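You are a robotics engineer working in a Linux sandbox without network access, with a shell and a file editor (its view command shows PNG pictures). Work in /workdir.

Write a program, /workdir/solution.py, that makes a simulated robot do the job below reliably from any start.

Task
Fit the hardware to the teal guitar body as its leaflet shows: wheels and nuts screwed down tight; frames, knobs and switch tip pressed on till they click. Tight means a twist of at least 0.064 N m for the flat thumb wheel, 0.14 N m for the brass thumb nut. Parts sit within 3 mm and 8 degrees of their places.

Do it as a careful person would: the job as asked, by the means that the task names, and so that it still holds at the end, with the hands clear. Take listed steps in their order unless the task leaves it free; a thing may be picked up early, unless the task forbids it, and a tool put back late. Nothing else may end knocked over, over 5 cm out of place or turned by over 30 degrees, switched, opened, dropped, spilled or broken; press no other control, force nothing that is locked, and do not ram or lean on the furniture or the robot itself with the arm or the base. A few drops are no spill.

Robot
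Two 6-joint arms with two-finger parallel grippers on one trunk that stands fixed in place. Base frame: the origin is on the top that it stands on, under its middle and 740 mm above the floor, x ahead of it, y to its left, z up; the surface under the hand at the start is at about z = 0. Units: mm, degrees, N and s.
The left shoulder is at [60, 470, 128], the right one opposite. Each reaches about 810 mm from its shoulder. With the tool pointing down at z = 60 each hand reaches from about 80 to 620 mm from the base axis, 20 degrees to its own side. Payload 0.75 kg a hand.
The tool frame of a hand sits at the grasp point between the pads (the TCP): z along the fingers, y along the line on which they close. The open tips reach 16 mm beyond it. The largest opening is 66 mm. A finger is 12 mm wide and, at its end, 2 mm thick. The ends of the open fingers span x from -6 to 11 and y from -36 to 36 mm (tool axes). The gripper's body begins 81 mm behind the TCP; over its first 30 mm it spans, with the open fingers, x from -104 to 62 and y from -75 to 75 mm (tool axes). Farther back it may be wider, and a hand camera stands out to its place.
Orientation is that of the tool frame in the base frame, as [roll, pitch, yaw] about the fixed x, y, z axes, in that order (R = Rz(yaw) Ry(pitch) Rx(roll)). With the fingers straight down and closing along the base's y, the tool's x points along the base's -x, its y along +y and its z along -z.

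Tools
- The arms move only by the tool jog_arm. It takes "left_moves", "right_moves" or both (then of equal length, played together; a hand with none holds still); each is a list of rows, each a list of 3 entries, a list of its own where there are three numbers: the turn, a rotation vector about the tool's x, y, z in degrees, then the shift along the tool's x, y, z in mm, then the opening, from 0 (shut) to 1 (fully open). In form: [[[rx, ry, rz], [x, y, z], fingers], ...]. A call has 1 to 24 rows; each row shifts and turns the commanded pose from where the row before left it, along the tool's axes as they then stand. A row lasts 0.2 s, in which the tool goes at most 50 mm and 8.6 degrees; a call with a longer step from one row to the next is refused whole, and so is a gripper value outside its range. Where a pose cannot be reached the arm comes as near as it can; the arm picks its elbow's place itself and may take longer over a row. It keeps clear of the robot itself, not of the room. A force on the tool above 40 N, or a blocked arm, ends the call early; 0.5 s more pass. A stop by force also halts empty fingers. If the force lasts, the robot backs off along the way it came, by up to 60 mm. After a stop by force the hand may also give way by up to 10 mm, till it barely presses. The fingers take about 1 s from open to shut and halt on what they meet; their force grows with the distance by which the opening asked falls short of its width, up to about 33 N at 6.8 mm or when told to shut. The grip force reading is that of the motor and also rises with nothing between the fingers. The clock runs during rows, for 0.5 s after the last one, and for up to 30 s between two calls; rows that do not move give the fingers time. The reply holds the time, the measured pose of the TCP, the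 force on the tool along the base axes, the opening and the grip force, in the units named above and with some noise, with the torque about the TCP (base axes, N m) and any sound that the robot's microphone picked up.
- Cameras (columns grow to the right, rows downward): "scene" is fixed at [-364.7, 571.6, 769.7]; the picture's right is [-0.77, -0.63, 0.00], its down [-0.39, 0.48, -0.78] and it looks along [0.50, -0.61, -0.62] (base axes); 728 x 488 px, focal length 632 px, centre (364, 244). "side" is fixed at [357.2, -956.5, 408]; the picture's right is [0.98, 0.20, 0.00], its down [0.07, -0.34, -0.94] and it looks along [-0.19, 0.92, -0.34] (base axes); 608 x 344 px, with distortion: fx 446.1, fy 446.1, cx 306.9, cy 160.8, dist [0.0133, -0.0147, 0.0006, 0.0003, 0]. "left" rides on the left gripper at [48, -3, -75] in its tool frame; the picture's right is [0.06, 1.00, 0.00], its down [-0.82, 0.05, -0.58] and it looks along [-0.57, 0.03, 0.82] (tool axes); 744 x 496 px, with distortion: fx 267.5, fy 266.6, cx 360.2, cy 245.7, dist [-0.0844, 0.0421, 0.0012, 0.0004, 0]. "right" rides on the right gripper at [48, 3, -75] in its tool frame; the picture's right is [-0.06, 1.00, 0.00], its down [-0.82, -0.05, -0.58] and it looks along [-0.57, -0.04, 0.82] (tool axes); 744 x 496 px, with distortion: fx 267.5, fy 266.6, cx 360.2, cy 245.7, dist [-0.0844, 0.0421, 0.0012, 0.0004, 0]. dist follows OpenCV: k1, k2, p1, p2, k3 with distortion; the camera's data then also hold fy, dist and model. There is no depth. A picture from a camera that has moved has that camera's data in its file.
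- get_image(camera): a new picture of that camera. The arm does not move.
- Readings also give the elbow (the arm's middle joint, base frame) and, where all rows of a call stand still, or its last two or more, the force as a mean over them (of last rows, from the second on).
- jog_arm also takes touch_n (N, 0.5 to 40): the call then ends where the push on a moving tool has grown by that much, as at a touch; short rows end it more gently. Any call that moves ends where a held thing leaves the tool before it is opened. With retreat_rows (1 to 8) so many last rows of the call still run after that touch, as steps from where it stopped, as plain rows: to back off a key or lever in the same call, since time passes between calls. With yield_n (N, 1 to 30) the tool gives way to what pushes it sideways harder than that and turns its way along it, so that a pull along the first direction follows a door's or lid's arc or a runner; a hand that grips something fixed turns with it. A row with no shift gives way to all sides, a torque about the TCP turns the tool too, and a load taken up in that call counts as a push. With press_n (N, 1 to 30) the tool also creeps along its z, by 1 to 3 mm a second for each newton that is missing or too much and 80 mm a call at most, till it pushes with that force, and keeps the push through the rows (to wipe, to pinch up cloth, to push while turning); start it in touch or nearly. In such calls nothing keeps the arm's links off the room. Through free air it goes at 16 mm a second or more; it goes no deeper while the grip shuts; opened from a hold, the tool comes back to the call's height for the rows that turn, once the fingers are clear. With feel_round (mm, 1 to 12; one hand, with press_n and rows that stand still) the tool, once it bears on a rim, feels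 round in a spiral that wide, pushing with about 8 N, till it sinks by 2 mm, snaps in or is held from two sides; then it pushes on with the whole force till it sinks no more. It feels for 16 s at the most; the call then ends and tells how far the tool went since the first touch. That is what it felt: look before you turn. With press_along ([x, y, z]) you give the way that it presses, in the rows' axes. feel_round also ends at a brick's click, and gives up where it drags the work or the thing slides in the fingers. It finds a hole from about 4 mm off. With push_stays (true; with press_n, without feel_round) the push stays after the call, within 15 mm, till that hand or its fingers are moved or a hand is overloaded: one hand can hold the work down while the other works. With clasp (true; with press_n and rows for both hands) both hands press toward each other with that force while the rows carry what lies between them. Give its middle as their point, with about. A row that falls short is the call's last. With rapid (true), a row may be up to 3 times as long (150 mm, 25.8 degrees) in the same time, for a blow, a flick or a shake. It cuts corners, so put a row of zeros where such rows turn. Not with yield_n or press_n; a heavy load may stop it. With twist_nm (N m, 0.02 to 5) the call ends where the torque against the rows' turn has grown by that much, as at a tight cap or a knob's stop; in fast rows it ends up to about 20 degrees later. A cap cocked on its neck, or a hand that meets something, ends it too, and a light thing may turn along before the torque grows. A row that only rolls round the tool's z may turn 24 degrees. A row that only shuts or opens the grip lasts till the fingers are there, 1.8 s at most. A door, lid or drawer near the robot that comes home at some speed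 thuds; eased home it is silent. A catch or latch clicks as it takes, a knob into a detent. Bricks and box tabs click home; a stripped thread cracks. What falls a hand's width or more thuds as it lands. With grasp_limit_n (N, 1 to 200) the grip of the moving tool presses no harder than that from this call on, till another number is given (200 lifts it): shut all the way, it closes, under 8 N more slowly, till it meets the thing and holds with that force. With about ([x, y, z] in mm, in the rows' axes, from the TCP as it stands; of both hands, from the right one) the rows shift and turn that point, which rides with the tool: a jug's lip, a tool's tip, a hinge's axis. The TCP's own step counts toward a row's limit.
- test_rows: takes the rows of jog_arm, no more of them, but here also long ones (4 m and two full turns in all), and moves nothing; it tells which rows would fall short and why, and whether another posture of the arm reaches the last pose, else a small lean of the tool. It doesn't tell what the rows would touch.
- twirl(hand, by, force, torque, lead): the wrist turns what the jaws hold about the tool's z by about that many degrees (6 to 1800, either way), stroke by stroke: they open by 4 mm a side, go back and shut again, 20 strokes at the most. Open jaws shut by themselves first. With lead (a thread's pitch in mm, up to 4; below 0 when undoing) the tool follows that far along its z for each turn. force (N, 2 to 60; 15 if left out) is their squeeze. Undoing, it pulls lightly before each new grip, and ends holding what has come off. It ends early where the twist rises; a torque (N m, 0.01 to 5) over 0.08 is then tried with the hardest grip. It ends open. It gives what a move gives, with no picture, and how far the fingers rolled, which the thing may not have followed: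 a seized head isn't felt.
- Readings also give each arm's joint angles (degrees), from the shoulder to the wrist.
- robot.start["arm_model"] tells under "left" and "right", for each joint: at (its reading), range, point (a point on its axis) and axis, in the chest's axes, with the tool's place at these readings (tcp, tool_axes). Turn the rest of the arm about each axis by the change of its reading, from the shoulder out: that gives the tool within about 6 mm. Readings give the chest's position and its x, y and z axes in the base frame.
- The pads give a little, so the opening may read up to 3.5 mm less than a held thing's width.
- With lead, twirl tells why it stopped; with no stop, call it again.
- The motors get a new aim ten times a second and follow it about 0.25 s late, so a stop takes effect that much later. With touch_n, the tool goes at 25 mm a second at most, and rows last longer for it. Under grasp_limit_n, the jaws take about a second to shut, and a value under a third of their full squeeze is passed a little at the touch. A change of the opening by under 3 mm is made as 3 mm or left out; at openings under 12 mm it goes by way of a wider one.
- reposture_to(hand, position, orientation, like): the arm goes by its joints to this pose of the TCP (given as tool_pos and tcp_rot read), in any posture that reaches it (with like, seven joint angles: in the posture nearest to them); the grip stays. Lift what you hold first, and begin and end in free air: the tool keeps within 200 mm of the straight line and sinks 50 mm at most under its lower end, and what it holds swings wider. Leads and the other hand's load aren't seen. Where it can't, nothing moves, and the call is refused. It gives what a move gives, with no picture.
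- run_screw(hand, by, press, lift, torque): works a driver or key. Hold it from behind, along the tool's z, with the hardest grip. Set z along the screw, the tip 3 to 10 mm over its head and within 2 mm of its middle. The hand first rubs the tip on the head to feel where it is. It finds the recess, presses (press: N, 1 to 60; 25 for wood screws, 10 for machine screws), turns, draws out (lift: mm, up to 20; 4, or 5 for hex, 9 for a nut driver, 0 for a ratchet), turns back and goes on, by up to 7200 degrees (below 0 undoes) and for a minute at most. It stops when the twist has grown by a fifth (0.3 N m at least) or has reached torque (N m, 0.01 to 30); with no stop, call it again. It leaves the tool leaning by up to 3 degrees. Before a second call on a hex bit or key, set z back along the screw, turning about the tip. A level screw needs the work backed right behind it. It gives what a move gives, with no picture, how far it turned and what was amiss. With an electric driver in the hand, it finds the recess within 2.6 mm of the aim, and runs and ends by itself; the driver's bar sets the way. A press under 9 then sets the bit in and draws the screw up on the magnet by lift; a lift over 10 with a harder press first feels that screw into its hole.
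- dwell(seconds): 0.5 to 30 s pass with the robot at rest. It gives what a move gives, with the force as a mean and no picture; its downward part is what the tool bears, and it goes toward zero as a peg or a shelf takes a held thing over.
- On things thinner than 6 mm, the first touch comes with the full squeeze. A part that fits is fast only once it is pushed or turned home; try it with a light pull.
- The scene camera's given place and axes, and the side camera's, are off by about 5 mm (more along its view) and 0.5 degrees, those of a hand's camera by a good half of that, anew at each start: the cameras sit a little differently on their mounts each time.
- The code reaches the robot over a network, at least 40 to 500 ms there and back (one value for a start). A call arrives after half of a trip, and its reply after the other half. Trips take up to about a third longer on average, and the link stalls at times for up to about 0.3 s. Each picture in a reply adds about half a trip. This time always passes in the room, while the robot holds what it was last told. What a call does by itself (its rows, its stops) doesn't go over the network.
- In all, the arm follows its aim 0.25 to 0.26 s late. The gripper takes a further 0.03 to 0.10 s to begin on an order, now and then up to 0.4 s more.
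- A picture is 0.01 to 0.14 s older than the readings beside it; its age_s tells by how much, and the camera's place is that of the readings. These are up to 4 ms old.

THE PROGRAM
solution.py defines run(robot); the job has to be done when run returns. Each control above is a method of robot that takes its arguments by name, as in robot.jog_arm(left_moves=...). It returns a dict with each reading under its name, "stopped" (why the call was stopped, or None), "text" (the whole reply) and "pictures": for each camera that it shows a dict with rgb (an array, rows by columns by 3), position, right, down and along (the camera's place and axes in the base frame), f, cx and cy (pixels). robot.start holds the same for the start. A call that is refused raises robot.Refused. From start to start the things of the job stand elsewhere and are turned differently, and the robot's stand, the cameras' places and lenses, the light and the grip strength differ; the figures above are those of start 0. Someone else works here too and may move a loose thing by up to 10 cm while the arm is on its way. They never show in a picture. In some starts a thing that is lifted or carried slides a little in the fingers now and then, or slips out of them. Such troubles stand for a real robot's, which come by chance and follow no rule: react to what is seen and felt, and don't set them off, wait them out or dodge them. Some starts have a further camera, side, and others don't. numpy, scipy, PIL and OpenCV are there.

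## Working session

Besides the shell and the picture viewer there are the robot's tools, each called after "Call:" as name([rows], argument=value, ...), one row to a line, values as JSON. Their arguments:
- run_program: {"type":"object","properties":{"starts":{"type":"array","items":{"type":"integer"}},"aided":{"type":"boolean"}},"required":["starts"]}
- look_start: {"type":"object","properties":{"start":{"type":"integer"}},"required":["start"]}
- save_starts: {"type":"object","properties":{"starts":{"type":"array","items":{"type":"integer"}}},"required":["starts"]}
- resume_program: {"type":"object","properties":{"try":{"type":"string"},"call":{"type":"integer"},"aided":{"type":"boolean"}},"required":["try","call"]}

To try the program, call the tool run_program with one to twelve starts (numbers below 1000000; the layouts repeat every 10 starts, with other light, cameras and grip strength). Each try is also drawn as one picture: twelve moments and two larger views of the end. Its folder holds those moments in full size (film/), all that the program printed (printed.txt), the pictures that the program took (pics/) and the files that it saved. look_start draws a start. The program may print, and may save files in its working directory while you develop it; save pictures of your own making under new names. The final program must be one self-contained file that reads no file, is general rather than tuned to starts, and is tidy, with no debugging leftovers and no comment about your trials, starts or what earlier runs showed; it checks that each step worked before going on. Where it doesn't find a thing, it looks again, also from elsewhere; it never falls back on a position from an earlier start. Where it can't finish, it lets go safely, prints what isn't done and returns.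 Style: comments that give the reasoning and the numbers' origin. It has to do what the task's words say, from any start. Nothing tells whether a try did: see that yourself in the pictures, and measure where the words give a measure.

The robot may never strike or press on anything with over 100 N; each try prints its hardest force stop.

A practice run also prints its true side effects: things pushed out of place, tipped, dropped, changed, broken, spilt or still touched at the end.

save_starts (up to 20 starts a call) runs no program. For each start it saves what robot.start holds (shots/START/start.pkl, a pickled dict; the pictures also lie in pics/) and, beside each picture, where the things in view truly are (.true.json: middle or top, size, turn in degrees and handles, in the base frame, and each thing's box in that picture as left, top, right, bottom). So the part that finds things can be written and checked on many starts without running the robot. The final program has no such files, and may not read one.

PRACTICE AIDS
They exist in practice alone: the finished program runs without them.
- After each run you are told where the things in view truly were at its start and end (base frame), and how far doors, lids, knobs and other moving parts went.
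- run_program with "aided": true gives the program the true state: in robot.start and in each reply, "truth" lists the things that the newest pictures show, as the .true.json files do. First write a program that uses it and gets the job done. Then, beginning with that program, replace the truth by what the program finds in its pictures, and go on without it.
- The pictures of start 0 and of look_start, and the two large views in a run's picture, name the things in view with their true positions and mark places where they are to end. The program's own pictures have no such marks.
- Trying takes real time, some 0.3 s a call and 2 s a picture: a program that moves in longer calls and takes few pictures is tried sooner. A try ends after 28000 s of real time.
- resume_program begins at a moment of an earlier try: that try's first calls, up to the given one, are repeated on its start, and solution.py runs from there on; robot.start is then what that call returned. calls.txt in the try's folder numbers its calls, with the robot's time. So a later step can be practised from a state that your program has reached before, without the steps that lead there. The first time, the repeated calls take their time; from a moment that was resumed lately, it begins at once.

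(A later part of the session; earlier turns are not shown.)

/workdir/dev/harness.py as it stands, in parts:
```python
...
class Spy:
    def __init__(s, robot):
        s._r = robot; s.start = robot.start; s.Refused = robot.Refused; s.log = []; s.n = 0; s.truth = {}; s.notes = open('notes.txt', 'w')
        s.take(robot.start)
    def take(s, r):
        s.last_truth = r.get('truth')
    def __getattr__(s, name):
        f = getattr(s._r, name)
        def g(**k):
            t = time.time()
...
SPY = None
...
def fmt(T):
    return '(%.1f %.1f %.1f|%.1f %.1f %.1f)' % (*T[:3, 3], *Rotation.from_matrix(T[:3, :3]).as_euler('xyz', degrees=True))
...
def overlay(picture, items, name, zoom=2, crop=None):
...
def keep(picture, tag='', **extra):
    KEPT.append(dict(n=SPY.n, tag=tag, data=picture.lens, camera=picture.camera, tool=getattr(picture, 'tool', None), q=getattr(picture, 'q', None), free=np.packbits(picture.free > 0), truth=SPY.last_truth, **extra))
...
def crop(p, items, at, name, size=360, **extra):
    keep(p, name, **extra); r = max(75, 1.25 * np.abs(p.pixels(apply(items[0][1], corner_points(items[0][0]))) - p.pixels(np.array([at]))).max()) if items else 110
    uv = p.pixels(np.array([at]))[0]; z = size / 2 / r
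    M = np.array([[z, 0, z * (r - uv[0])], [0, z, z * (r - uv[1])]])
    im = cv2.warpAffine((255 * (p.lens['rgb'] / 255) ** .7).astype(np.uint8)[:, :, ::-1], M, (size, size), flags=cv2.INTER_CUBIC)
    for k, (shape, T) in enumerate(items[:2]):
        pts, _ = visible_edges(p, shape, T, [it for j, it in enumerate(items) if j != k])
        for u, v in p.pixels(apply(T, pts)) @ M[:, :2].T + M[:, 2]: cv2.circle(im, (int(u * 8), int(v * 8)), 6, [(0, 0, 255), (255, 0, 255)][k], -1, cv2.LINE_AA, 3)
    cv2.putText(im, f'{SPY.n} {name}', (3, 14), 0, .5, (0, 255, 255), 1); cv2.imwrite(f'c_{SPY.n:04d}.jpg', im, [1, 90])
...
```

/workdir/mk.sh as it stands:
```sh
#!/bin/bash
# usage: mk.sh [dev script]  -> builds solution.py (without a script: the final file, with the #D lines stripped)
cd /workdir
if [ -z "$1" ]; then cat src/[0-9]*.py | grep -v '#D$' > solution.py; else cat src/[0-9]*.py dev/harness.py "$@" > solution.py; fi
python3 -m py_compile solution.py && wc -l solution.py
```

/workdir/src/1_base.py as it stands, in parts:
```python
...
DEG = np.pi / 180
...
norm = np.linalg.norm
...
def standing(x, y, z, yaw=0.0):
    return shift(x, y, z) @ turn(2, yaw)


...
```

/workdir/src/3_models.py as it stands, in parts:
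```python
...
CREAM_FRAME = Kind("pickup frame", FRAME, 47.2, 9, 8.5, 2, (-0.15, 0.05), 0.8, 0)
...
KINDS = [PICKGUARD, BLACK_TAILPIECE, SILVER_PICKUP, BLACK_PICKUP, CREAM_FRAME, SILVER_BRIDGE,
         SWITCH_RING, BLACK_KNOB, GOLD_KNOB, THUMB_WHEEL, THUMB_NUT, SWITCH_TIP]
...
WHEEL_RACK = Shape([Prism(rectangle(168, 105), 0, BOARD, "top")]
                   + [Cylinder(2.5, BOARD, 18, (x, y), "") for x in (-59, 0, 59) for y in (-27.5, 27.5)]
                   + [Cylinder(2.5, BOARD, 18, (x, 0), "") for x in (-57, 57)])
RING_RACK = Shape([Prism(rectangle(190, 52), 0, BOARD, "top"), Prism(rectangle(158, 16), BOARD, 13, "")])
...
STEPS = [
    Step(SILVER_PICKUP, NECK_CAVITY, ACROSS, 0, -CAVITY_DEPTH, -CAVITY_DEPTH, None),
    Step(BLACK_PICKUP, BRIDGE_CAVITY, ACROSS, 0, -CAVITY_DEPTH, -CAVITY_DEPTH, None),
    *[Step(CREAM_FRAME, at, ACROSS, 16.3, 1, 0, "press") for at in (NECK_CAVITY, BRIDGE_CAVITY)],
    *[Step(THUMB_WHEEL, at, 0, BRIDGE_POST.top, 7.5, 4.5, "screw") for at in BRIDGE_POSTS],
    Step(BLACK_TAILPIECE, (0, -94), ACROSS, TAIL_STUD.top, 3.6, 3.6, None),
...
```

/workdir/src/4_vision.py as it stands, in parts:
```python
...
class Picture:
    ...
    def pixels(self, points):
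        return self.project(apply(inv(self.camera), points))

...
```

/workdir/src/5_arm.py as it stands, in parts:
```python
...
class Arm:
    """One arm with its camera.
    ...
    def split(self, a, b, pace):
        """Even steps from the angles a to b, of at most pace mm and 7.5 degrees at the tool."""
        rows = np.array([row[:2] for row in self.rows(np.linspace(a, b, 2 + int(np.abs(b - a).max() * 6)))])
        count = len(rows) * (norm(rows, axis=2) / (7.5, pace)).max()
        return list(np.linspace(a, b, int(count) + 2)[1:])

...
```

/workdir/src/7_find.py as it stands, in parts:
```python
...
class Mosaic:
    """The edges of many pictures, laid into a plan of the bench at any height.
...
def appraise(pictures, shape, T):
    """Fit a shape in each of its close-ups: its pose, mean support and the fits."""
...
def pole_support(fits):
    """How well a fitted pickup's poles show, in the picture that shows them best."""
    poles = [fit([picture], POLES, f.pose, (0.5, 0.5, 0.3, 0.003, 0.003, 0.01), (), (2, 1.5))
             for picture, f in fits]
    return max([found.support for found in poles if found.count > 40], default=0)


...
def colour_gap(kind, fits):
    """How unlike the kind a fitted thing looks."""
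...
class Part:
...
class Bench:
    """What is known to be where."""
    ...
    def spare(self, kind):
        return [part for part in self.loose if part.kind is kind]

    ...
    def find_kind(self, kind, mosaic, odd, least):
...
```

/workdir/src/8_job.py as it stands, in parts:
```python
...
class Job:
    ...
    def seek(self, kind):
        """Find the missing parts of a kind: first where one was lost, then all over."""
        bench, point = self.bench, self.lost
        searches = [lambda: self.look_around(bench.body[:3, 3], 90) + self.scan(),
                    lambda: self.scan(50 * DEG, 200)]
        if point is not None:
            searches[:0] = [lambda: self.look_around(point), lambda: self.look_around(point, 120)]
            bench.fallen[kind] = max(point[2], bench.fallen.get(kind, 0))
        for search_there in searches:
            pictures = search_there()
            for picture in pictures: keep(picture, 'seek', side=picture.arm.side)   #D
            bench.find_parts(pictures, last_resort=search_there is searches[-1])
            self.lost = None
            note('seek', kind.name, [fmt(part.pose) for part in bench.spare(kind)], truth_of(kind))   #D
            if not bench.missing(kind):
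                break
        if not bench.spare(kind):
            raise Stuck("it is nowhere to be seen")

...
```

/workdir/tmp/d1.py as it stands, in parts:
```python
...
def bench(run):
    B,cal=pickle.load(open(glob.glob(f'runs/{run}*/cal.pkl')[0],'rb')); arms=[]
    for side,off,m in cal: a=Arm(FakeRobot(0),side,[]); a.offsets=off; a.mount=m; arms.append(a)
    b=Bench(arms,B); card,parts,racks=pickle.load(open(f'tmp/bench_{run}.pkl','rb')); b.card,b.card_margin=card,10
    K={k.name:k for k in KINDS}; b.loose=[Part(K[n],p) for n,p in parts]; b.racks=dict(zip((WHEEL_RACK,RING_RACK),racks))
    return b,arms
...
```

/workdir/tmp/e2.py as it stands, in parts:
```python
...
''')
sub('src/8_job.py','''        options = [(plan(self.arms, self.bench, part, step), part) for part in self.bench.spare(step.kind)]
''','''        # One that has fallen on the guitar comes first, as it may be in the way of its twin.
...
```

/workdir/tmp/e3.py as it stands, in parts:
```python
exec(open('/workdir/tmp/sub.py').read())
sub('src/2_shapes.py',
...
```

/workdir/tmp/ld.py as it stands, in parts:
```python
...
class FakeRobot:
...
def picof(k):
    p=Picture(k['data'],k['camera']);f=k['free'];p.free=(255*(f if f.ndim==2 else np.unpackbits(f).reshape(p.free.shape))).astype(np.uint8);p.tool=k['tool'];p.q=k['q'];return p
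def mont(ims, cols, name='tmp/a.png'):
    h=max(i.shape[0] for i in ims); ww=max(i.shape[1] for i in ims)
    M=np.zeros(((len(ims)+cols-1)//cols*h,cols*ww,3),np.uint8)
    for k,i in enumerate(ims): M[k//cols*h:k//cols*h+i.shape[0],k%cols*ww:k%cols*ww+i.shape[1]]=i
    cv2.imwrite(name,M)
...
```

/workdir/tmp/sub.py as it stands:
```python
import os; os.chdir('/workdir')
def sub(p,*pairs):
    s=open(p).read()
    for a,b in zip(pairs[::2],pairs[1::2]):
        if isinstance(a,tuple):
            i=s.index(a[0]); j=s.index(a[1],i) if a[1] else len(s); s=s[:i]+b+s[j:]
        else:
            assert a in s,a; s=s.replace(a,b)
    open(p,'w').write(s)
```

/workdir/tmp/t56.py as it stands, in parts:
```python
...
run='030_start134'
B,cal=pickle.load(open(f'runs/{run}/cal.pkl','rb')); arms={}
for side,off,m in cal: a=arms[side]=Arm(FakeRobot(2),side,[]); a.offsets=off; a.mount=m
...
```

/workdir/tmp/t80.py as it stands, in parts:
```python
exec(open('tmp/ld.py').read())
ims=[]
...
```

```bash
cd /workdir; rm -f runs/0{19,20,21,22,23,24,25,26,30}*/kept.pkl; cat >> dev/harness.py <<'E'
def keep_search(bench, kind, pictures, last):
    """One file for each search: its pictures, the bench's state and the truth."""
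    N = lambda parts: [(p.kind.name, p.pose) for p in parts]
    state = dict(kind=kind.name, last=last, body=bench.body, loose=N(bench.loose), doubted=N(bench.doubted), done=[STEPS.index(s) for s in bench.done],
                 racks=[bench.racks.get(r) for r in (WHEEL_RACK, RING_RACK)], fallen={k.name: v for k, v in bench.fallen.items()}, card=(bench.card, bench.card_margin),
                 truth=SPY.seen, pictures=[dict(data=p.lens, camera=p.camera, tool=p.tool, q=p.q, free=np.packbits(p.free > 0)) for p in pictures])
    pickle.dump(state, open(f's_{SPY.n:04d}.pkl', 'wb'))
E
python3 - <<'E'
exec(open('/workdir/tmp/sub.py').read())
sub('dev/harness.py',"        s.last_truth = r.get('truth')\n","        s.last_truth = r.get('truth')\n        for t in s.last_truth or []: s.seen = [u for u in s.seen if u['name'] != t['name'] or (sum(v['name'] == t['name'] for v in s.last_truth) < 2 and t['name'].split()[-1] in ('frame', 'wheel', 'nut', 'knob') and norm(np.subtract(u['centre'], t['centre'])) > 3)]\n        s.seen = s.seen + list(s.last_truth or [])\n",
 "s.truth = {};","s.seen = [];",
 "    keep(p, name, **extra); r =","    r =")
sub('src/8_job.py',"            for picture in pictures: keep(picture, 'seek', side=picture.arm.side)   #D","            keep_search(bench, kind, pictures, search_there is searches[-1])   #D")
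E
grep -n "keep(" src/*.py; ./mk.sh dev/fall.py; df -h /workdir | tail -1
```

```text
src/8_job.py:328:            crop(picture, [(BODY, found.pose)], found.pose[:3, 3], 'nobody') if 0 else keep(picture, 'nobody', B=body)   #D
2623 solution.py
/dev/vda        252G   22G   60G  27% /
```

Call:
run_program(starts=[170,171,172,174,175,177,178,179], aided=true)

```text
start 170: the program ran to its end; ended at 3947 s after 3420 calls; force stops 0; side effects: none; picture: runs/036_start170/film.png
truly, at the start (base frame, mm): silver pickup middle [85.0, 195.0, 17.0], turned 68.0 degrees; black pickup middle [299.0, 230.0, 17.0], turned -29.0 degrees; silver bridge middle [535.0, -346.0, 7.0], turned 93.0 degrees; black tailpiece middle [76.0, -309.0, 6.0], turned -106.0 degrees; black switch ring middle [432.0, 236.0, 16.0], turned -91.0 degrees; white pickguard middle [432.0, 341.0, 16.0], turned -91.0 degrees; cream pickup frame middle [195.0, 278.0, 5.0], turned -61.0 degrees; cream pickup frame middle [315.0, 327.0, 5.0], turned -68.0 degrees; flat thumb wheel middle [363.0, -299.0, 15.0], turned -94.0 degrees; brass thumb nut middle [266.0, -422.0, 6.0], turned -98.0 degrees; flat thumb wheel middle [418.0, -302.0, 15.0], turned -94.0 degrees; brass thumb nut middle [332.0, -426.0, 12.0], turned 137.0 degrees; gold guitar knob middle [191.0, -454.0, 8.0], turned -104.0 degrees; gold guitar knob middle [245.0, -258.0, 8.0], turned -179.0 degrees; black guitar knob middle [138.0, -103.0, 8.0], turned 57.0 degrees; black guitar knob middle [520.0, -270.0, 8.0], turned 73.0 degrees
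truly, at the end (base frame, mm): silver pickup middle [332.0, 13.0, 58.0], turned 130.0 degrees; black pickup middle [336.0, -59.0, 52.0], turned 176.0 degrees; silver bridge middle [337.0, -107.0, 59.0], turned 89.0 degrees; black tailpiece middle [181.0, -254.0, 10.0], turned 31.0 degrees; black switch ring middle [430.0, 95.0, 44.0], turned -68.0 degrees; white pickguard middle [380.0, 169.0, 23.0], turned -103.0 degrees; cream pickup frame middle [305.0, 82.0, 49.0], turned 148.0 degrees; cream pickup frame middle [212.0, 241.0, 5.0], turned -150.0 degrees; flat thumb wheel middle [300.0, -105.0, 49.0], turned -62.0 degrees; brass thumb nut middle [296.0, -153.0, 63.0], turned -49.0 degrees; flat thumb wheel middle [374.0, -106.0, 49.0], turned -92.0 degrees; brass thumb nut middle [378.0, -154.0, 63.0], turned 112.0 degrees; gold guitar knob middle [512.0, -419.0, 12.0], turned -28.0 degrees; gold guitar knob middle [248.0, -49.0, 52.0], turned 179.0 degrees; black guitar knob middle [230.0, -144.0, 52.0], turned 132.0 degrees; black guitar knob middle [318.0, -152.0, 50.0], turned 94.0 degrees
failed 0 it is nowhere to be seen
failed 1 it is nowhere to be seen
failed 2 the hand met something on its way down
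failed 3 it has turned in the fingers
failed 6 it is nowhere to be seen
failed 11 it is nowhere to be seen
failed 14 it is nowhere to be seen
failed 16 it could not be got into a hand

start 171: the program ran to its end; ended at 3060 s after 2571 calls; force stops 0; side effects: none; picture: runs/036_start171/film.png
truly, at the start (base frame, mm): silver pickup middle [317.0, 229.0, 17.0], turned -28.0 degrees; black pickup middle [203.0, 268.0, 17.0], turned -9.0 degrees; silver bridge middle [135.0, -21.0, 7.0], turned 168.0 degrees; black tailpiece middle [255.0, -274.0, 6.0], turned -74.0 degrees; black switch ring middle [450.0, 240.0, 16.0], turned -90.0 degrees; white pickguard middle [449.0, 345.0, 16.0], turned -90.0 degrees; cream pickup frame middle [558.0, 315.0, 5.0], turned 170.0 degrees; cream pickup frame middle [294.0, 336.0, 5.0], turned -142.0 degrees; flat thumb wheel middle [355.0, -311.0, 15.0], turned -92.0 degrees; brass thumb nut middle [544.0, -247.0, 6.0], turned -36.0 degrees; flat thumb wheel middle [410.0, -313.0, 15.0], turned -92.0 degrees; brass thumb nut middle [72.0, -254.0, 6.0], turned 99.0 degrees; gold guitar knob middle [604.0, -350.0, 8.0], turned -155.0 degrees; gold guitar knob middle [47.0, -192.0, 8.0], turned -124.0 degrees; black guitar knob middle [133.0, -267.0, 8.0], turned -155.0 degrees; black guitar knob middle [521.0, -364.0, 8.0], turned -93.0 degrees
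truly, at the end (base frame, mm): silver pickup middle [343.0, 51.0, 59.0], turned 72.0 degrees; black pickup middle [339.0, -58.0, 41.0], turned -90.0 degrees; silver bridge middle [266.0, -95.0, 49.0], turned 53.0 degrees; black tailpiece middle [340.0, -153.0, 51.0], turned -90.0 degrees; black switch ring middle [430.0, 97.0, 44.0], turned -117.0 degrees; white pickguard middle [264.0, 42.0, 51.0], turned -91.0 degrees; cream pickup frame middle [265.0, 360.0, 5.0], turned -120.0 degrees; cream pickup frame middle [356.0, -11.0, 47.0], turned 95.0 degrees; flat thumb wheel middle [303.0, -104.0, 49.0], turned -51.0 degrees; brass thumb nut middle [298.0, -152.0, 63.0], turned 97.0 degrees; flat thumb wheel middle [377.0, -105.0, 49.0], turned -23.0 degrees; brass thumb nut middle [380.0, -153.0, 63.0], turned 38.0 degrees; gold guitar knob middle [230.0, -94.0, 52.0], turned -73.0 degrees; gold guitar knob middle [250.0, -48.0, 52.0], turned -48.0 degrees; black guitar knob middle [256.0, -188.0, 52.0], turned 140.0 degrees; black guitar knob middle [232.0, -143.0, 52.0], turned -92.0 degrees
failed 0 it is nowhere to be seen
failed 2 the grip does not suit the place
failed 3 it did not go onto its place
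failed 7 it is nowhere to be seen
failed 12 it is nowhere to be seen

start 172: the program ran to its end; ended at 2363 s after 1741 calls; force stops 0; side effects: none; picture: runs/036_start172/film.png
truly, at the start (base frame, mm): silver pickup middle [120.0, 267.0, 17.0], turned -97.0 degrees; black pickup middle [390.0, 264.0, 17.0], turned 2.0 degrees; silver bridge middle [71.0, -316.0, 7.0], turned -71.0 degrees; black tailpiece middle [250.0, -329.0, 6.0], turned -86.0 degrees; black switch ring middle [496.0, 251.0, 16.0], turned -88.0 degrees; white pickguard middle [490.0, 356.0, 16.0], turned -88.0 degrees; cream pickup frame middle [109.0, -3.0, 5.0], turned -113.0 degrees; cream pickup frame middle [276.0, 237.0, 5.0], turned -67.0 degrees; flat thumb wheel middle [365.0, -305.0, 15.0], turned -90.0 degrees; brass thumb nut middle [328.0, -373.0, 6.0], turned 16.0 degrees; flat thumb wheel middle [420.0, -305.0, 15.0], turned -90.0 degrees; brass thumb nut middle [180.0, -263.0, 6.0], turned -74.0 degrees; gold guitar knob middle [520.0, -454.0, 8.0], turned 127.0 degrees; gold guitar knob middle [136.0, -186.0, 8.0], turned -154.0 degrees; black guitar knob middle [545.0, -349.0, 8.0], turned 35.0 degrees; black guitar knob middle [183.0, -383.0, 8.0], turned 148.0 degrees
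truly, at the end (base frame, mm): silver pickup middle [338.0, 27.0, 41.0], turned -91.0 degrees; black pickup middle [338.0, -60.0, 41.0], turned 90.0 degrees; silver bridge middle [338.0, -106.0, 59.0], turned -91.0 degrees; black tailpiece middle [337.0, -154.0, 51.0], turned -91.0 degrees; black switch ring middle [429.0, 96.0, 44.0], turned -159.0 degrees; white pickguard middle [264.0, 41.0, 51.0], turned -91.0 degrees; cream pickup frame middle [338.0, -60.0, 47.0], turned -89.0 degrees; cream pickup frame middle [339.0, 26.0, 47.0], turned -91.0 degrees; flat thumb wheel middle [301.0, -105.0, 49.0], turned -56.0 degrees; brass thumb nut middle [378.0, -154.0, 63.0], turned 71.0 degrees; flat thumb wheel middle [375.0, -106.0, 49.0], turned -126.0 degrees; brass thumb nut middle [296.0, -153.0, 63.0], turned -91.0 degrees; gold guitar knob middle [432.0, -202.0, 50.0], turned 168.0 degrees; gold guitar knob middle [248.0, -49.0, 52.0], turned -65.0 degrees; black guitar knob middle [504.0, -198.0, 12.0], turned -88.0 degrees; black guitar knob middle [230.0, -144.0, 52.0], turned 178.0 degrees
failed 14 it lies where no hand can take it
failed 16 it lies where no hand can take it

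start 174: the program ran to its end; ended at 3377 s after 2558 calls; force stops 2, the hardest at 47 N; side effects: kit bridge is still touched; picture: runs/036_start174/film.png
truly, at the start (base frame, mm): silver pickup middle [112.0, 203.0, 17.0], turned 78.0 degrees; black pickup middle [263.0, 373.0, 17.0], turned -59.0 degrees; silver bridge middle [294.0, -290.0, 7.0], turned -63.0 degrees; black tailpiece middle [552.0, -360.0, 6.0], turned 5.0 degrees; black switch ring middle [479.0, 267.0, 16.0], turned -116.0 degrees; white pickguard middle [524.0, 362.0, 16.0], turned -116.0 degrees; cream pickup frame middle [354.0, 309.0, 5.0], turned 6.0 degrees; cream pickup frame middle [218.0, 280.0, 5.0], turned 65.0 degrees; flat thumb wheel middle [381.0, -333.0, 15.0], turned -91.0 degrees; brass thumb nut middle [206.0, -387.0, 6.0], turned 111.0 degrees; flat thumb wheel middle [436.0, -333.0, 15.0], turned -91.0 degrees; brass thumb nut middle [437.0, -433.0, 12.0], turned 139.0 degrees; gold guitar knob middle [118.0, -204.0, 8.0], turned 89.0 degrees; gold guitar knob middle [45.0, -307.0, 8.0], turned 28.0 degrees; black guitar knob middle [312.0, -416.0, 8.0], turned 13.0 degrees; black guitar knob middle [152.0, -317.0, 8.0], turned 23.0 degrees
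truly, at the end (base frame, mm): silver pickup middle [320.0, 38.0, 59.0], turned -79.0 degrees; black pickup middle [338.0, -59.0, 41.0], turned -89.0 degrees; silver bridge middle [-5.0, -90.0, 29.0], turned -82.0 degrees; black tailpiece middle [338.0, -154.0, 51.0], turned 90.0 degrees; black switch ring middle [429.0, 97.0, 44.0], turned 23.0 degrees; white pickguard middle [323.0, 302.0, 2.0], turned -31.0 degrees; cream pickup frame middle [339.0, -59.0, 47.0], turned -88.0 degrees; cream pickup frame middle [368.0, 121.0, 38.0], turned 151.0 degrees; flat thumb wheel middle [375.0, -105.0, 49.0], turned 16.0 degrees; brass thumb nut middle [379.0, -153.0, 63.0], turned 100.0 degrees; flat thumb wheel middle [301.0, -105.0, 49.0], turned -50.0 degrees; brass thumb nut middle [297.0, -153.0, 63.0], turned 95.0 degrees; gold guitar knob middle [249.0, -48.0, 52.0], turned 171.0 degrees; gold guitar knob middle [228.0, -94.0, 52.0], turned 12.0 degrees; black guitar knob middle [255.0, -189.0, 52.0], turned 142.0 degrees; black guitar knob middle [231.0, -143.0, 52.0], turned 23.0 degrees
failed 0 it is nowhere to be seen
failed 2 the hand met something on its way down
failed 7 it lies where no hand can take it
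failed 11 the hand met something on its way down
failed 12 the hand met something on its way down

start 175: the program ran to its end; ended at 3929 s after 2826 calls; force stops 0; side effects: none; picture: runs/036_start175/film.png
truly, at the start (base frame, mm): silver pickup middle [330.0, 239.0, 17.0], turned -125.0 degrees; black pickup middle [317.0, 393.0, 17.0], turned -52.0 degrees; silver bridge middle [131.0, -138.0, 7.0], turned 157.0 degrees; black tailpiece middle [515.0, -398.0, 6.0], turned 144.0 degrees; black switch ring middle [438.0, 228.0, 16.0], turned -88.0 degrees; white pickguard middle [433.0, 333.0, 16.0], turned -88.0 degrees; cream pickup frame middle [585.0, 360.0, 5.0], turned -134.0 degrees; cream pickup frame middle [147.0, 273.0, 5.0], turned 6.0 degrees; flat thumb wheel middle [365.0, -305.0, 15.0], turned -90.0 degrees; brass thumb nut middle [333.0, -442.0, 10.0], turned 66.0 degrees; flat thumb wheel middle [420.0, -305.0, 15.0], turned -90.0 degrees; brass thumb nut middle [523.0, -179.0, 6.0], turned -91.0 degrees; gold guitar knob middle [221.0, -373.0, 8.0], turned 99.0 degrees; gold guitar knob middle [154.0, -292.0, 8.0], turned 107.0 degrees; black guitar knob middle [213.0, -268.0, 8.0], turned -172.0 degrees; black guitar knob middle [261.0, -317.0, 8.0], turned 140.0 degrees
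truly, at the end (base frame, mm): silver pickup middle [339.0, 28.0, 41.0], turned -90.0 degrees; black pickup middle [338.0, -58.0, 41.0], turned 90.0 degrees; silver bridge middle [339.0, -104.0, 57.0], turned 90.0 degrees; black tailpiece middle [338.0, -153.0, 51.0], turned 90.0 degrees; black switch ring middle [429.0, 97.0, 44.0], turned -24.0 degrees; white pickguard middle [508.0, 322.0, 2.0], turned -62.0 degrees; cream pickup frame middle [361.0, -40.0, 58.0], turned -88.0 degrees; cream pickup frame middle [339.0, 27.0, 47.0], turned 89.0 degrees; flat thumb wheel middle [302.0, -104.0, 49.0], turned -55.0 degrees; brass thumb nut middle [379.0, -153.0, 63.0], turned -130.0 degrees; flat thumb wheel middle [402.0, -259.0, 9.0], turned -32.0 degrees; brass thumb nut middle [297.0, -152.0, 63.0], turned -131.0 degrees; gold guitar knob middle [229.0, -94.0, 52.0], turned 64.0 degrees; gold guitar knob middle [249.0, -48.0, 52.0], turned 107.0 degrees; black guitar knob middle [255.0, -188.0, 52.0], turned 45.0 degrees; black guitar knob middle [231.0, -143.0, 52.0], turned 169.0 degrees
failed 3 it is nowhere to be seen
failed 5 it is nowhere to be seen
failed 11 it lies where no hand can take it

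start 177: the program ran to its end; ended at 3545 s after 3131 calls; force stops 0; side effects: none; picture: runs/036_start177/film.png
truly, at the start (base frame, mm): silver pickup middle [244.0, 285.0, 17.0], turned -107.0 degrees; black pickup middle [29.0, 142.0, 17.0], turned -146.0 degrees; silver bridge middle [254.0, -284.0, 7.0], turned -100.0 degrees; black tailpiece middle [256.0, -332.0, 6.0], turned -89.0 degrees; black switch ring middle [453.0, 262.0, 16.0], turned -96.0 degrees; white pickguard middle [463.0, 366.0, 16.0], turned -96.0 degrees; cream pickup frame middle [352.0, 229.0, 5.0], turned -86.0 degrees; cream pickup frame middle [336.0, 323.0, 5.0], turned -174.0 degrees; flat thumb wheel middle [377.0, -333.0, 15.0], turned -80.0 degrees; brass thumb nut middle [72.0, -223.0, 6.0], turned 127.0 degrees; flat thumb wheel middle [432.0, -324.0, 15.0], turned -80.0 degrees; brass thumb nut middle [423.0, -446.0, 12.0], turned -120.0 degrees; gold guitar knob middle [546.0, -351.0, 8.0], turned -14.0 degrees; gold guitar knob middle [268.0, -444.0, 8.0], turned -33.0 degrees; black guitar knob middle [151.0, -120.0, 8.0], turned 11.0 degrees; black guitar knob middle [189.0, -380.0, 8.0], turned -100.0 degrees
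truly, at the end (base frame, mm): silver pickup middle [339.0, 28.0, 41.0], turned -90.0 degrees; black pickup middle [317.0, -33.0, 59.0], turned 104.0 degrees; silver bridge middle [264.0, -363.0, 7.0], turned -61.0 degrees; black tailpiece middle [339.0, -153.0, 51.0], turned -90.0 degrees; black switch ring middle [430.0, 97.0, 44.0], turned -23.0 degrees; white pickguard middle [264.0, 42.0, 51.0], turned -91.0 degrees; cream pickup frame middle [340.0, 28.0, 47.0], turned -90.0 degrees; cream pickup frame middle [151.0, 302.0, 5.0], turned 29.0 degrees; flat thumb wheel middle [302.0, -104.0, 49.0], turned -46.0 degrees; brass thumb nut middle [298.0, -152.0, 63.0], turned -166.0 degrees; flat thumb wheel middle [376.0, -104.0, 49.0], turned -111.0 degrees; brass thumb nut middle [505.0, -433.0, 6.0], turned 21.0 degrees; gold guitar knob middle [249.0, -48.0, 52.0], turned -6.0 degrees; gold guitar knob middle [304.0, -237.0, 10.0], turned 5.0 degrees; black guitar knob middle [206.0, -242.0, 10.0], turned 74.0 degrees; black guitar knob middle [232.0, -143.0, 52.0], turned -86.0 degrees
failed 1 it is nowhere to be seen
failed 3 the hand met something on its way down
failed 7 it is nowhere to be seen
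failed 9 the grip does not suit the place
failed 14 it is nowhere to be seen
failed 16 it did not click

start 178: the program ran to its end; ended at 3978 s after 2848 calls; force stops 0; side effects: none; picture: runs/036_start178/film.png
truly, at the start (base frame, mm): silver pickup middle [96.0, 89.0, 17.0], turned -127.0 degrees; black pickup middle [95.0, 297.0, 17.0], turned -166.0 degrees; silver bridge middle [249.0, -443.0, 7.0], turned 172.0 degrees; black tailpiece middle [247.0, -293.0, 6.0], turned 143.0 degrees; black switch ring middle [516.0, 269.0, 16.0], turned -63.0 degrees; white pickguard middle [467.0, 361.0, 16.0], turned -63.0 degrees; cream pickup frame middle [262.0, 274.0, 5.0], turned -91.0 degrees; cream pickup frame middle [375.0, 326.0, 5.0], turned 6.0 degrees; flat thumb wheel middle [332.0, -317.0, 15.0], turned -87.0 degrees; brass thumb nut middle [518.0, -317.0, 6.0], turned 167.0 degrees; flat thumb wheel middle [386.0, -314.0, 15.0], turned -87.0 degrees; brass thumb nut middle [383.0, -448.0, 12.0], turned -165.0 degrees; gold guitar knob middle [27.0, -160.0, 8.0], turned 134.0 degrees; gold guitar knob middle [124.0, -153.0, 8.0], turned -51.0 degrees; black guitar knob middle [172.0, -267.0, 8.0], turned -52.0 degrees; black guitar knob middle [63.0, -291.0, 8.0], turned 115.0 degrees
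truly, at the end (base frame, mm): silver pickup middle [339.0, 26.0, 41.0], turned 90.0 degrees; black pickup middle [269.0, 50.0, 65.0], turned 134.0 degrees; silver bridge middle [329.0, -198.0, 49.0], turned 35.0 degrees; black tailpiece middle [337.0, -155.0, 51.0], turned 89.0 degrees; black switch ring middle [428.0, 96.0, 44.0], turned 94.0 degrees; white pickguard middle [430.0, 335.0, 5.0], turned -64.0 degrees; cream pickup frame middle [352.0, 70.0, 47.0], turned -91.0 degrees; cream pickup frame middle [373.0, -4.0, 55.0], turned -69.0 degrees; flat thumb wheel middle [301.0, -106.0, 49.0], turned -55.0 degrees; brass thumb nut middle [296.0, -154.0, 63.0], turned -148.0 degrees; flat thumb wheel middle [375.0, -106.0, 49.0], turned -67.0 degrees; brass thumb nut middle [378.0, -154.0, 63.0], turned -158.0 degrees; gold guitar knob middle [325.0, -96.0, 50.0], turned 160.0 degrees; gold guitar knob middle [228.0, -95.0, 52.0], turned 7.0 degrees; black guitar knob middle [491.0, -322.0, 8.0], turned -123.0 degrees; black guitar knob middle [254.0, -189.0, 52.0], turned -177.0 degrees
failed 1 it is nowhere to be seen
failed 2 the hand met something on its way down
failed 3 it is nowhere to be seen
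failed 7 it lies where no hand can take it
failed 11 it lies where no hand can take it
failed 12 it lies where no hand can take it
failed 13 it did not go onto its place
failed 15 the guitar is not where it was

start 179: the program ran to its end; ended at 5528 s after 3245 calls; force stops 0; side effects: none; picture: runs/036_start179/film.png
truly, at the start (base frame, mm): silver pickup middle [64.0, 274.0, 17.0], turned 21.0 degrees; black pickup middle [87.0, 90.0, 17.0], turned -35.0 degrees; silver bridge middle [501.0, -380.0, 7.0], turned 24.0 degrees; black tailpiece middle [116.0, -132.0, 6.0], turned 70.0 degrees; black switch ring middle [504.0, 257.0, 16.0], turned -111.0 degrees; white pickguard middle [540.0, 356.0, 16.0], turned -111.0 degrees; cream pickup frame middle [289.0, 254.0, 5.0], turned 94.0 degrees; cream pickup frame middle [240.0, 384.0, 5.0], turned 112.0 degrees; flat thumb wheel middle [334.0, -330.0, 15.0], turned -94.0 degrees; brass thumb nut middle [319.0, -426.0, 12.0], turned 142.0 degrees; flat thumb wheel middle [388.0, -333.0, 15.0], turned -94.0 degrees; brass thumb nut middle [386.0, -266.0, 6.0], turned -103.0 degrees; gold guitar knob middle [257.0, -292.0, 8.0], turned -178.0 degrees; gold guitar knob middle [303.0, -266.0, 8.0], turned -24.0 degrees; black guitar knob middle [478.0, -459.0, 8.0], turned -63.0 degrees; black guitar knob middle [140.0, -280.0, 8.0], turned -59.0 degrees
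truly, at the end (base frame, mm): silver pickup middle [339.0, 27.0, 41.0], turned -91.0 degrees; black pickup middle [338.0, -60.0, 41.0], turned 90.0 degrees; silver bridge middle [337.0, -106.0, 59.0], turned 90.0 degrees; black tailpiece middle [141.0, -119.0, 30.0], turned 7.0 degrees; black switch ring middle [429.0, 96.0, 44.0], turned 8.0 degrees; white pickguard middle [337.0, 158.0, 17.0], turned -100.0 degrees; cream pickup frame middle [375.0, 37.0, 55.0], turned -16.0 degrees; cream pickup frame middle [339.0, 27.0, 47.0], turned 89.0 degrees; flat thumb wheel middle [301.0, -105.0, 49.0], turned -43.0 degrees; brass thumb nut middle [296.0, -153.0, 63.0], turned 126.0 degrees; flat thumb wheel middle [375.0, -106.0, 49.0], turned 156.0 degrees; brass thumb nut middle [452.0, -352.0, 6.0], turned 128.0 degrees; gold guitar knob middle [228.0, -94.0, 52.0], turned 49.0 degrees; gold guitar knob middle [248.0, -49.0, 52.0], turned 20.0 degrees; black guitar knob middle [254.0, -189.0, 52.0], turned 27.0 degrees; black guitar knob middle [230.0, -143.0, 52.0], turned -43.0 degrees
failed 3 it is nowhere to be seen
failed 6 it is nowhere to be seen
failed 9 stopped in row 5 (right hand): the held thing left the tool
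failed 11 it is nowhere to be seen
failed 12 it is nowhere to be seen
```

```bash
cd /workdir; cat > tmp/fails.py <<'E'
import sys,re,glob
for f in sorted(glob.glob(f'/workdir/runs/{sys.argv[1]}_start*/notes.txt')):
    L=open(f).read().split('\n'); steps={}; cur=None
    for l in L:
        m=re.match(r'\[(\d+)\] ===== (\d+) ',l)
        if m: cur=int(m[2])
        if cur is not None: steps.setdefault(cur,[]).append(l)
    print(f.split('/')[-2])
    for i,ls in steps.items():
        failed=any('FAILED' in l for l in ls); tr=[re.sub(r'.*TROUBLE ','',l)[:22] for l in ls if 'TROUBLE' in l]
        seeks=[l for l in ls if '] seek ' in l]
        if failed or len(tr)>2 or len(seeks)>3:
            d=[l for l in ls if 'DROP' in l]
            print('  ',i,'FAIL' if failed else 'ok  ',re.sub(r'DROP \(([-\d.]+) ([-\d.]+) ([-\d.]+)\|.*?\)',lambda m:'(%.0f,%.0f,%.0f)'%tuple(map(float,m.groups())),d[0]).replace('.0','') if d else '', '|seeks',len(seeks),'|',';'.join(tr[1:]))
E
python3 tmp/fails.py 036
```

```text
036_start170
   0 FAIL [181] (296,41,124) T[330, 13] yaw 137 tilt 162 z [30, 86] |seeks 5 | dropped;it is nowhere to be se
   1 FAIL [410] (338,-49,127) T[354, -43] yaw 142 tilt 25 z [27, 90] |seeks 4 | it is nowhere to be se
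   2 FAIL [653] (345,57,116) T[368, 211] yaw 90 tilt 176 z [0, 16] |seeks 2 | the hand met something;the hand met something;the hand met something;the grip does not suit;the hand met something
   3 FAIL [803] (313,30,119) T[305, 83] yaw 149 tilt 8 z [38, 60] |seeks 2 | the hand met something;stopped in row 15 (lef;it has turned in the f;the hand met something;it has turned in the f
   6 FAIL [1232] (267,-171,129) T[179, -258] yaw 57 tilt 90 z [0, 19] |seeks 5 | it is nowhere to be se
   10 ok   [1886] (439,138,112) T[446, 194] yaw -78 tilt 8 z [1, 10] |seeks 3 | stopped in row 3 (left;it is not between the 
   11 FAIL [2017] (320,84,105) T[380, 168] yaw -103 tilt 26 z [0, 46] |seeks 4 | it is nowhere to be se
   13 ok   [2431] (234,-147,111) T[318, -153] yaw 94 tilt 0 z [42, 58] |seeks 4 | 
   14 FAIL  |seeks 8 | it is nowhere to be se
   16 FAIL [3263] (259,-151,119) T[230, -144] yaw 132 tilt 0 z [44, 60] |seeks 1 | it did not go onto its;it did not go onto its;it did not go onto its;the grip does not suit;it could not be got in
036_start171
   0 FAIL [148] (348,27,130) T[342, 52] yaw 72 tilt 0 z [42, 76] |seeks 8 | it is nowhere to be se
   2 FAIL [542] (363,167,135) T[341, 247] yaw -126 tilt 0 z [0, 9] |seeks 2 | stopped in row 5 (left;the hand met something;the hand met something;the hand met something;the grip does not suit
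   3 FAIL [665] (337,-57,106) T[356, -14] yaw 99 tilt 17 z [42, 68] |seeks 1 | the hand met something;the hand met something;the hand met something;the grip does not suit;it did not go onto its
   7 FAIL [1140] (310,-102,121) T[265, -97] yaw -73 tilt 90 z [42, 56] |seeks 5 | it is nowhere to be se
   11 ok   [1853] (381,147,111) T[407, 223] yaw -83 tilt 9 z [0, 10] |seeks 4 | it is not between the ;it is not between the ;it is not between the 
   12 FAIL [2014] (534,-387,113)  |seeks 4 | it is nowhere to be se
036_start172
   11 ok   [1275] (414,168,114) T[452, 243] yaw -95 tilt 11 z [-2, 11] |seeks 5 | it is not between the ;it is not between the ;it is not between the ;it is not between the 
   14 FAIL  |seeks 1 | it lies where no hand 
   16 FAIL  |seeks 1 | it lies where no hand 
036_start174
   0 FAIL [149] (337,26,126) T[319, 40] yaw -78 tilt 0 z [42, 76] |seeks 4 | it is nowhere to be se
   2 FAIL [569] (329,73,128) T[308, 200] yaw -99 tilt 177 z [0, 12] |seeks 2 | the hand met something;the hand met something;the hand met something;the grip does not suit;the hand met something
   7 FAIL [1063] (341,-144,121) T[324, -229] yaw -79 tilt 0 z [2, 16] |seeks 1 | it lies where no hand 
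   11 FAIL [1461] (489,246,111) T[515, 334] yaw -121 tilt 8 z [6, 23] |seeks 1 | the hand met something;the hand met something;stopped in row 2 (left;the grip does not suit;the hand met something
   12 FAIL [1596] (330,-360,104)  |seeks 7 | stopped in row 2 (righ;the hand met something;the hand met something;the hand met something;the hand met something
   13 ok   [1789] (319,-390,115) T[311, -433] yaw 11 tilt 180 z [0, 16] |seeks 1 | it did not go onto its;it did not go onto its;it did not go onto its;the grip does not suit
   16 ok   [2120] (227,-87,104) T[249, -48] yaw 171 tilt 0 z [44, 60] |seeks 12 | it is not between the ;the hand met something
036_start175
   3 FAIL [388] (296,381,222) T[305, 388] yaw 96 tilt 0 z [0, 9] |seeks 5 | stopped in row 6 (left;it is nowhere to be se
   5 FAIL  |seeks 12 | it is not between the ;the hand met something;it is nowhere to be se
   11 FAIL  |seeks 1 | it lies where no hand 
   14 ok   [2381] (248,-209,109) T[237, -241] yaw 147 tilt 180 z [2, 18] |seeks 1 | it did not go onto its;it did not go onto its;it did not go onto its;the grip does not suit
   16 ok   [2651] (254,-173,122) T[255, -188] yaw 45 tilt 0 z [44, 60] |seeks 1 | it did not go onto its;it did not go onto its;it did not go onto its;the grip does not suit
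036_start177
   1 FAIL [245] (320,-40,133) T[303, -36] yaw 99 tilt 0 z [42, 76] |seeks 5 | it is nowhere to be se
   3 FAIL [553] (376,40,122) T[340, 28] yaw -90 tilt 0 z [42, 51] |seeks 1 | the hand met something;the hand met something;the hand met something;the grip does not suit;the hand met something
   7 FAIL [967] (298,-222,125) T[245, -302] yaw 82 tilt 139 z [-3, 17] |seeks 10 | it did not go onto its;it has turned in the f;it is nowhere to be se
   9 FAIL [1724] (343,-405,106) T[301, -463] yaw 62 tilt 90 z [-4, 21] |seeks 5 | stopped in row 1 (righ;it did not go onto its;it did not go onto its;it did not go onto its;the grip does not suit
   11 ok   [2016] (415,206,114) T[374, 279] yaw -138 tilt 0 z [0, 3] |seeks 1 | it did not go onto its;it has turned in the f
   14 FAIL  |seeks 8 | it is nowhere to be se
   16 FAIL [2847] (280,-156,114) T[232, -143] yaw -86 tilt 0 z [44, 60] |seeks 1 | it did not click;it did not click;it did not click;the grip does not suit;it did not click
036_start178
   1 FAIL [245] (289,8,147) T[270, 49] yaw 124 tilt 22 z [41, 87] |seeks 5 | it is nowhere to be se
   2 FAIL [475] (340,22,107) T[356, 57] yaw -87 tilt 19 z [42, 72] |seeks 9 | the hand met something;the hand met something;it has turned in the f;the hand met something;the hand met something
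   3 FAIL [1040] (345,-46,107) T[376, -6] yaw -68 tilt 21 z [42, 67] |seeks 4 | it is nowhere to be se
   7 FAIL [1567] (349,-241,138) T[296, -272] yaw 135 tilt 180 z [0, 14] |seeks 2 | stopped in row 8 (righ;it lies where no hand 
   11 FAIL [2037] (445,248,115) T[430, 335] yaw -64 tilt 9 z [0, 9] |seeks 1 | it lies where no hand 
   12 FAIL [2109] (357,-366,212)  |seeks 8 | it lies where no hand 
   13 FAIL [2346] (217,-176,114) T[147, -219] yaw -170 tilt 180 z [0, 16] |seeks 1 | it did not go onto its;it has turned in the f;it did not go onto its;it has turned in the f;it did not go onto its
   15 FAIL [2609] (149,-131,119) T[135, -146] yaw -51 tilt 0 z [0, 16] |seeks 1 | the guitar is not wher;the guitar is not wher;the guitar is not wher;the grip does not suit;the guitar is not wher
   16 ok   [2766] (261,-109,108) T[325, -96] yaw 160 tilt 180 z [42, 58] |seeks 2 | the guitar is not wher;the guitar is not wher
036_start179
   1 ok   [354] (210,-14,130) T[129, -6] yaw 108 tilt 90 z [0, 38] |seeks 5 | dropped
   3 FAIL [670] (353,10,108) T[340, 28] yaw 89 tilt 0 z [42, 51] |seeks 5 | it is nowhere to be se
   5 ok   [1008] (386,-138,115) T[303, -104] yaw -43 tilt 0 z [46, 52] |seeks 1 | it has not caught its ;it has not caught its ;it has not caught its ;the grip does not suit
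   6 FAIL [1256] (224,-122,121) T[148, -119] yaw 3 tilt 76 z [0, 63] |seeks 4 | it is nowhere to be se
   9 FAIL [1704] (374,-154,115) T[374, -179] yaw 87 tilt 180 z [42, 54] |seeks 1 | it did not go onto its;it did not go onto its;it did not go onto its;the grip does not suit;stopped in row 5 (righ
   10 ok   [1883] (469,165,113) T[481, 204] yaw -147 tilt 0 z [0, 3] |seeks 3 | stopped in row 3 (left;stopped in row 3 (left
   11 FAIL [2017] (256,36,104) T[337, 157] yaw -100 tilt 18 z [-1, 34] |seeks 4 | it is nowhere to be se
   12 FAIL [2288] (444,-404,94)  |seeks 9 | the hand met something;it is nowhere to be se
   13 ok   [2624] (316,-192,109) T[303, -266] yaw -24 tilt 0 z [0, 16] |seeks 1 | it did not go onto its;it did not go onto its;it did not go onto its;the grip does not suit
   14 ok   [2768] (511,-413,112) T[417, -415] yaw -172 tilt 90 z [-3, 27] |seeks 3 | it did not go onto its;it did not go onto its;it did not go onto its;the grip does not suit
   15 ok   [3041] (265,-116,118) T[230, -143] yaw -43 tilt 0 z [44, 60] |seeks 1 | it did not go onto its;it did not go onto its;it did not go onto its;the grip does not suit
```

```bash
cd /workdir; cat > tmp/rp.py <<'E'
exec(open('tmp/ld.py').read())
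K={k.name:k for k in KINDS}
Arm.allows=lambda s,T:True
def replay(run,n):
    S=pickle.load(open(f'runs/{run}/s_{n:04d}.pkl','rb')); B,cal=pickle.load(open(f'runs/{run}/cal.pkl','rb')); arms=[]
    for side,off,m in cal: a=Arm(FakeRobot(2),side,[]); a.offsets=off; a.mount=m; arms.append(a)
    b=Bench(arms,S['body']); b.card,b.card_margin=S['card']; b.loose=[Part(K[k],T) for k,T in S['loose']]; b.doubted=[Part(K[k],T) for k,T in S['doubted']]
    b.done=[STEPS[i] for i in S['done']]; b.racks={r:T for r,T in zip((WHEEL_RACK,RING_RACK),S['racks']) if T is not None}; b.fallen={K[k]:v for k,v in S['fallen'].items()}
    kind=K[S['kind']]; truth=[t for t in S['truth'] if all(w in t['name'] for w in kind.name.split()) and ('frame' in t['name'])==(kind is CREAM_FRAME)]
    return b,arms,[picof(k) for k in S['pictures']],kind,truth
def searches(run): return sorted(int(f[-8:-4]) for f in glob.glob(f'runs/{run}/s_*.pkl'))
def first_after(run,n): return min(k for k in searches(run) if k>n)
def ts(truth): return ' '.join(f"T{t['centre']} yaw {t['yaw']} tilt {t['tilt']} z {t['foot_top_z']}" for t in truth).replace('.0','')
def views(P,at,items=(),r=80,n=5,size=300):
    out=[]
    for p in sorted(P,key=lambda p:norm(p.camera[:3,3]-at))[:n]:
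        u,v=p.pixels(np.array([at],float))[0].astype(int); z=size/2/r
        big=np.pad(overlay(p,list(items),'',z),((size,size),(size,size),(0,0))); U,V=int(np.clip(u*z,0,744*z))+size//2,int(np.clip(v*z,0,496*z))+size//2
        out.append(big[V:V+size,U:U+size])
    return out+[np.zeros((size,size,3),np.uint8)]*(n-len(out))
E
cat > tmp/t82.py <<'E'
exec(open('tmp/rp.py').read())
ims=[]
for run,n in (('036_start171',148),('036_start174',149),('036_start177',245)):
    b,arms,P,kind,truth=replay(run,first_after(run,n)); print(run,kind.name,ts(truth),b.fallen.values())
    t=truth[-1]; T=standing(*t['centre'][:2],42,t['yaw']*DEG)
    T2,s,fits=appraise(P,kind.shape,T); print('  at truth',fmt(T2),s/kind.clarity,len(fits),colour_gap(kind,fits),pole_support(fits))
    b.find_kind(kind,Mosaic(P),True,0.68); print('  found',[fmt(p.pose) for p in b.spare(kind)])
    ims+=views(P,np.array(t['centre']),[(kind.shape,T2)])
mont(ims,5)
E
python3 tmp/t82.py
```

```text
036_start171 silver pickup T[342, 52, 59] yaw 72 tilt 0 z [42, 76] dict_values([np.float64(41.3)])
  at truth (347.1 53.1 40.6|0.3 0.3 72.3) 1.180813326220099 4 0.0 1.0
  found []
036_start174 silver pickup T[319, 40, 59] yaw -78 tilt 0 z [42, 76] dict_values([np.float64(41.3)])
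  at truth (317.6 38.2 40.4|-0.3 0.6 -78.0) 1.038527762967668 4 0.0 0.9107142857142857
  found []
036_start177 black pickup T[303, -36, 59] yaw 99 tilt 0 z [42, 76] dict_values([np.float64(133.1503021771417), np.float64(41.3)])
  at truth (304.4 -33.7 41.3|0.2 0.2 99.3) 1.0619684102369915 4 0.0 1.0
  found []
```

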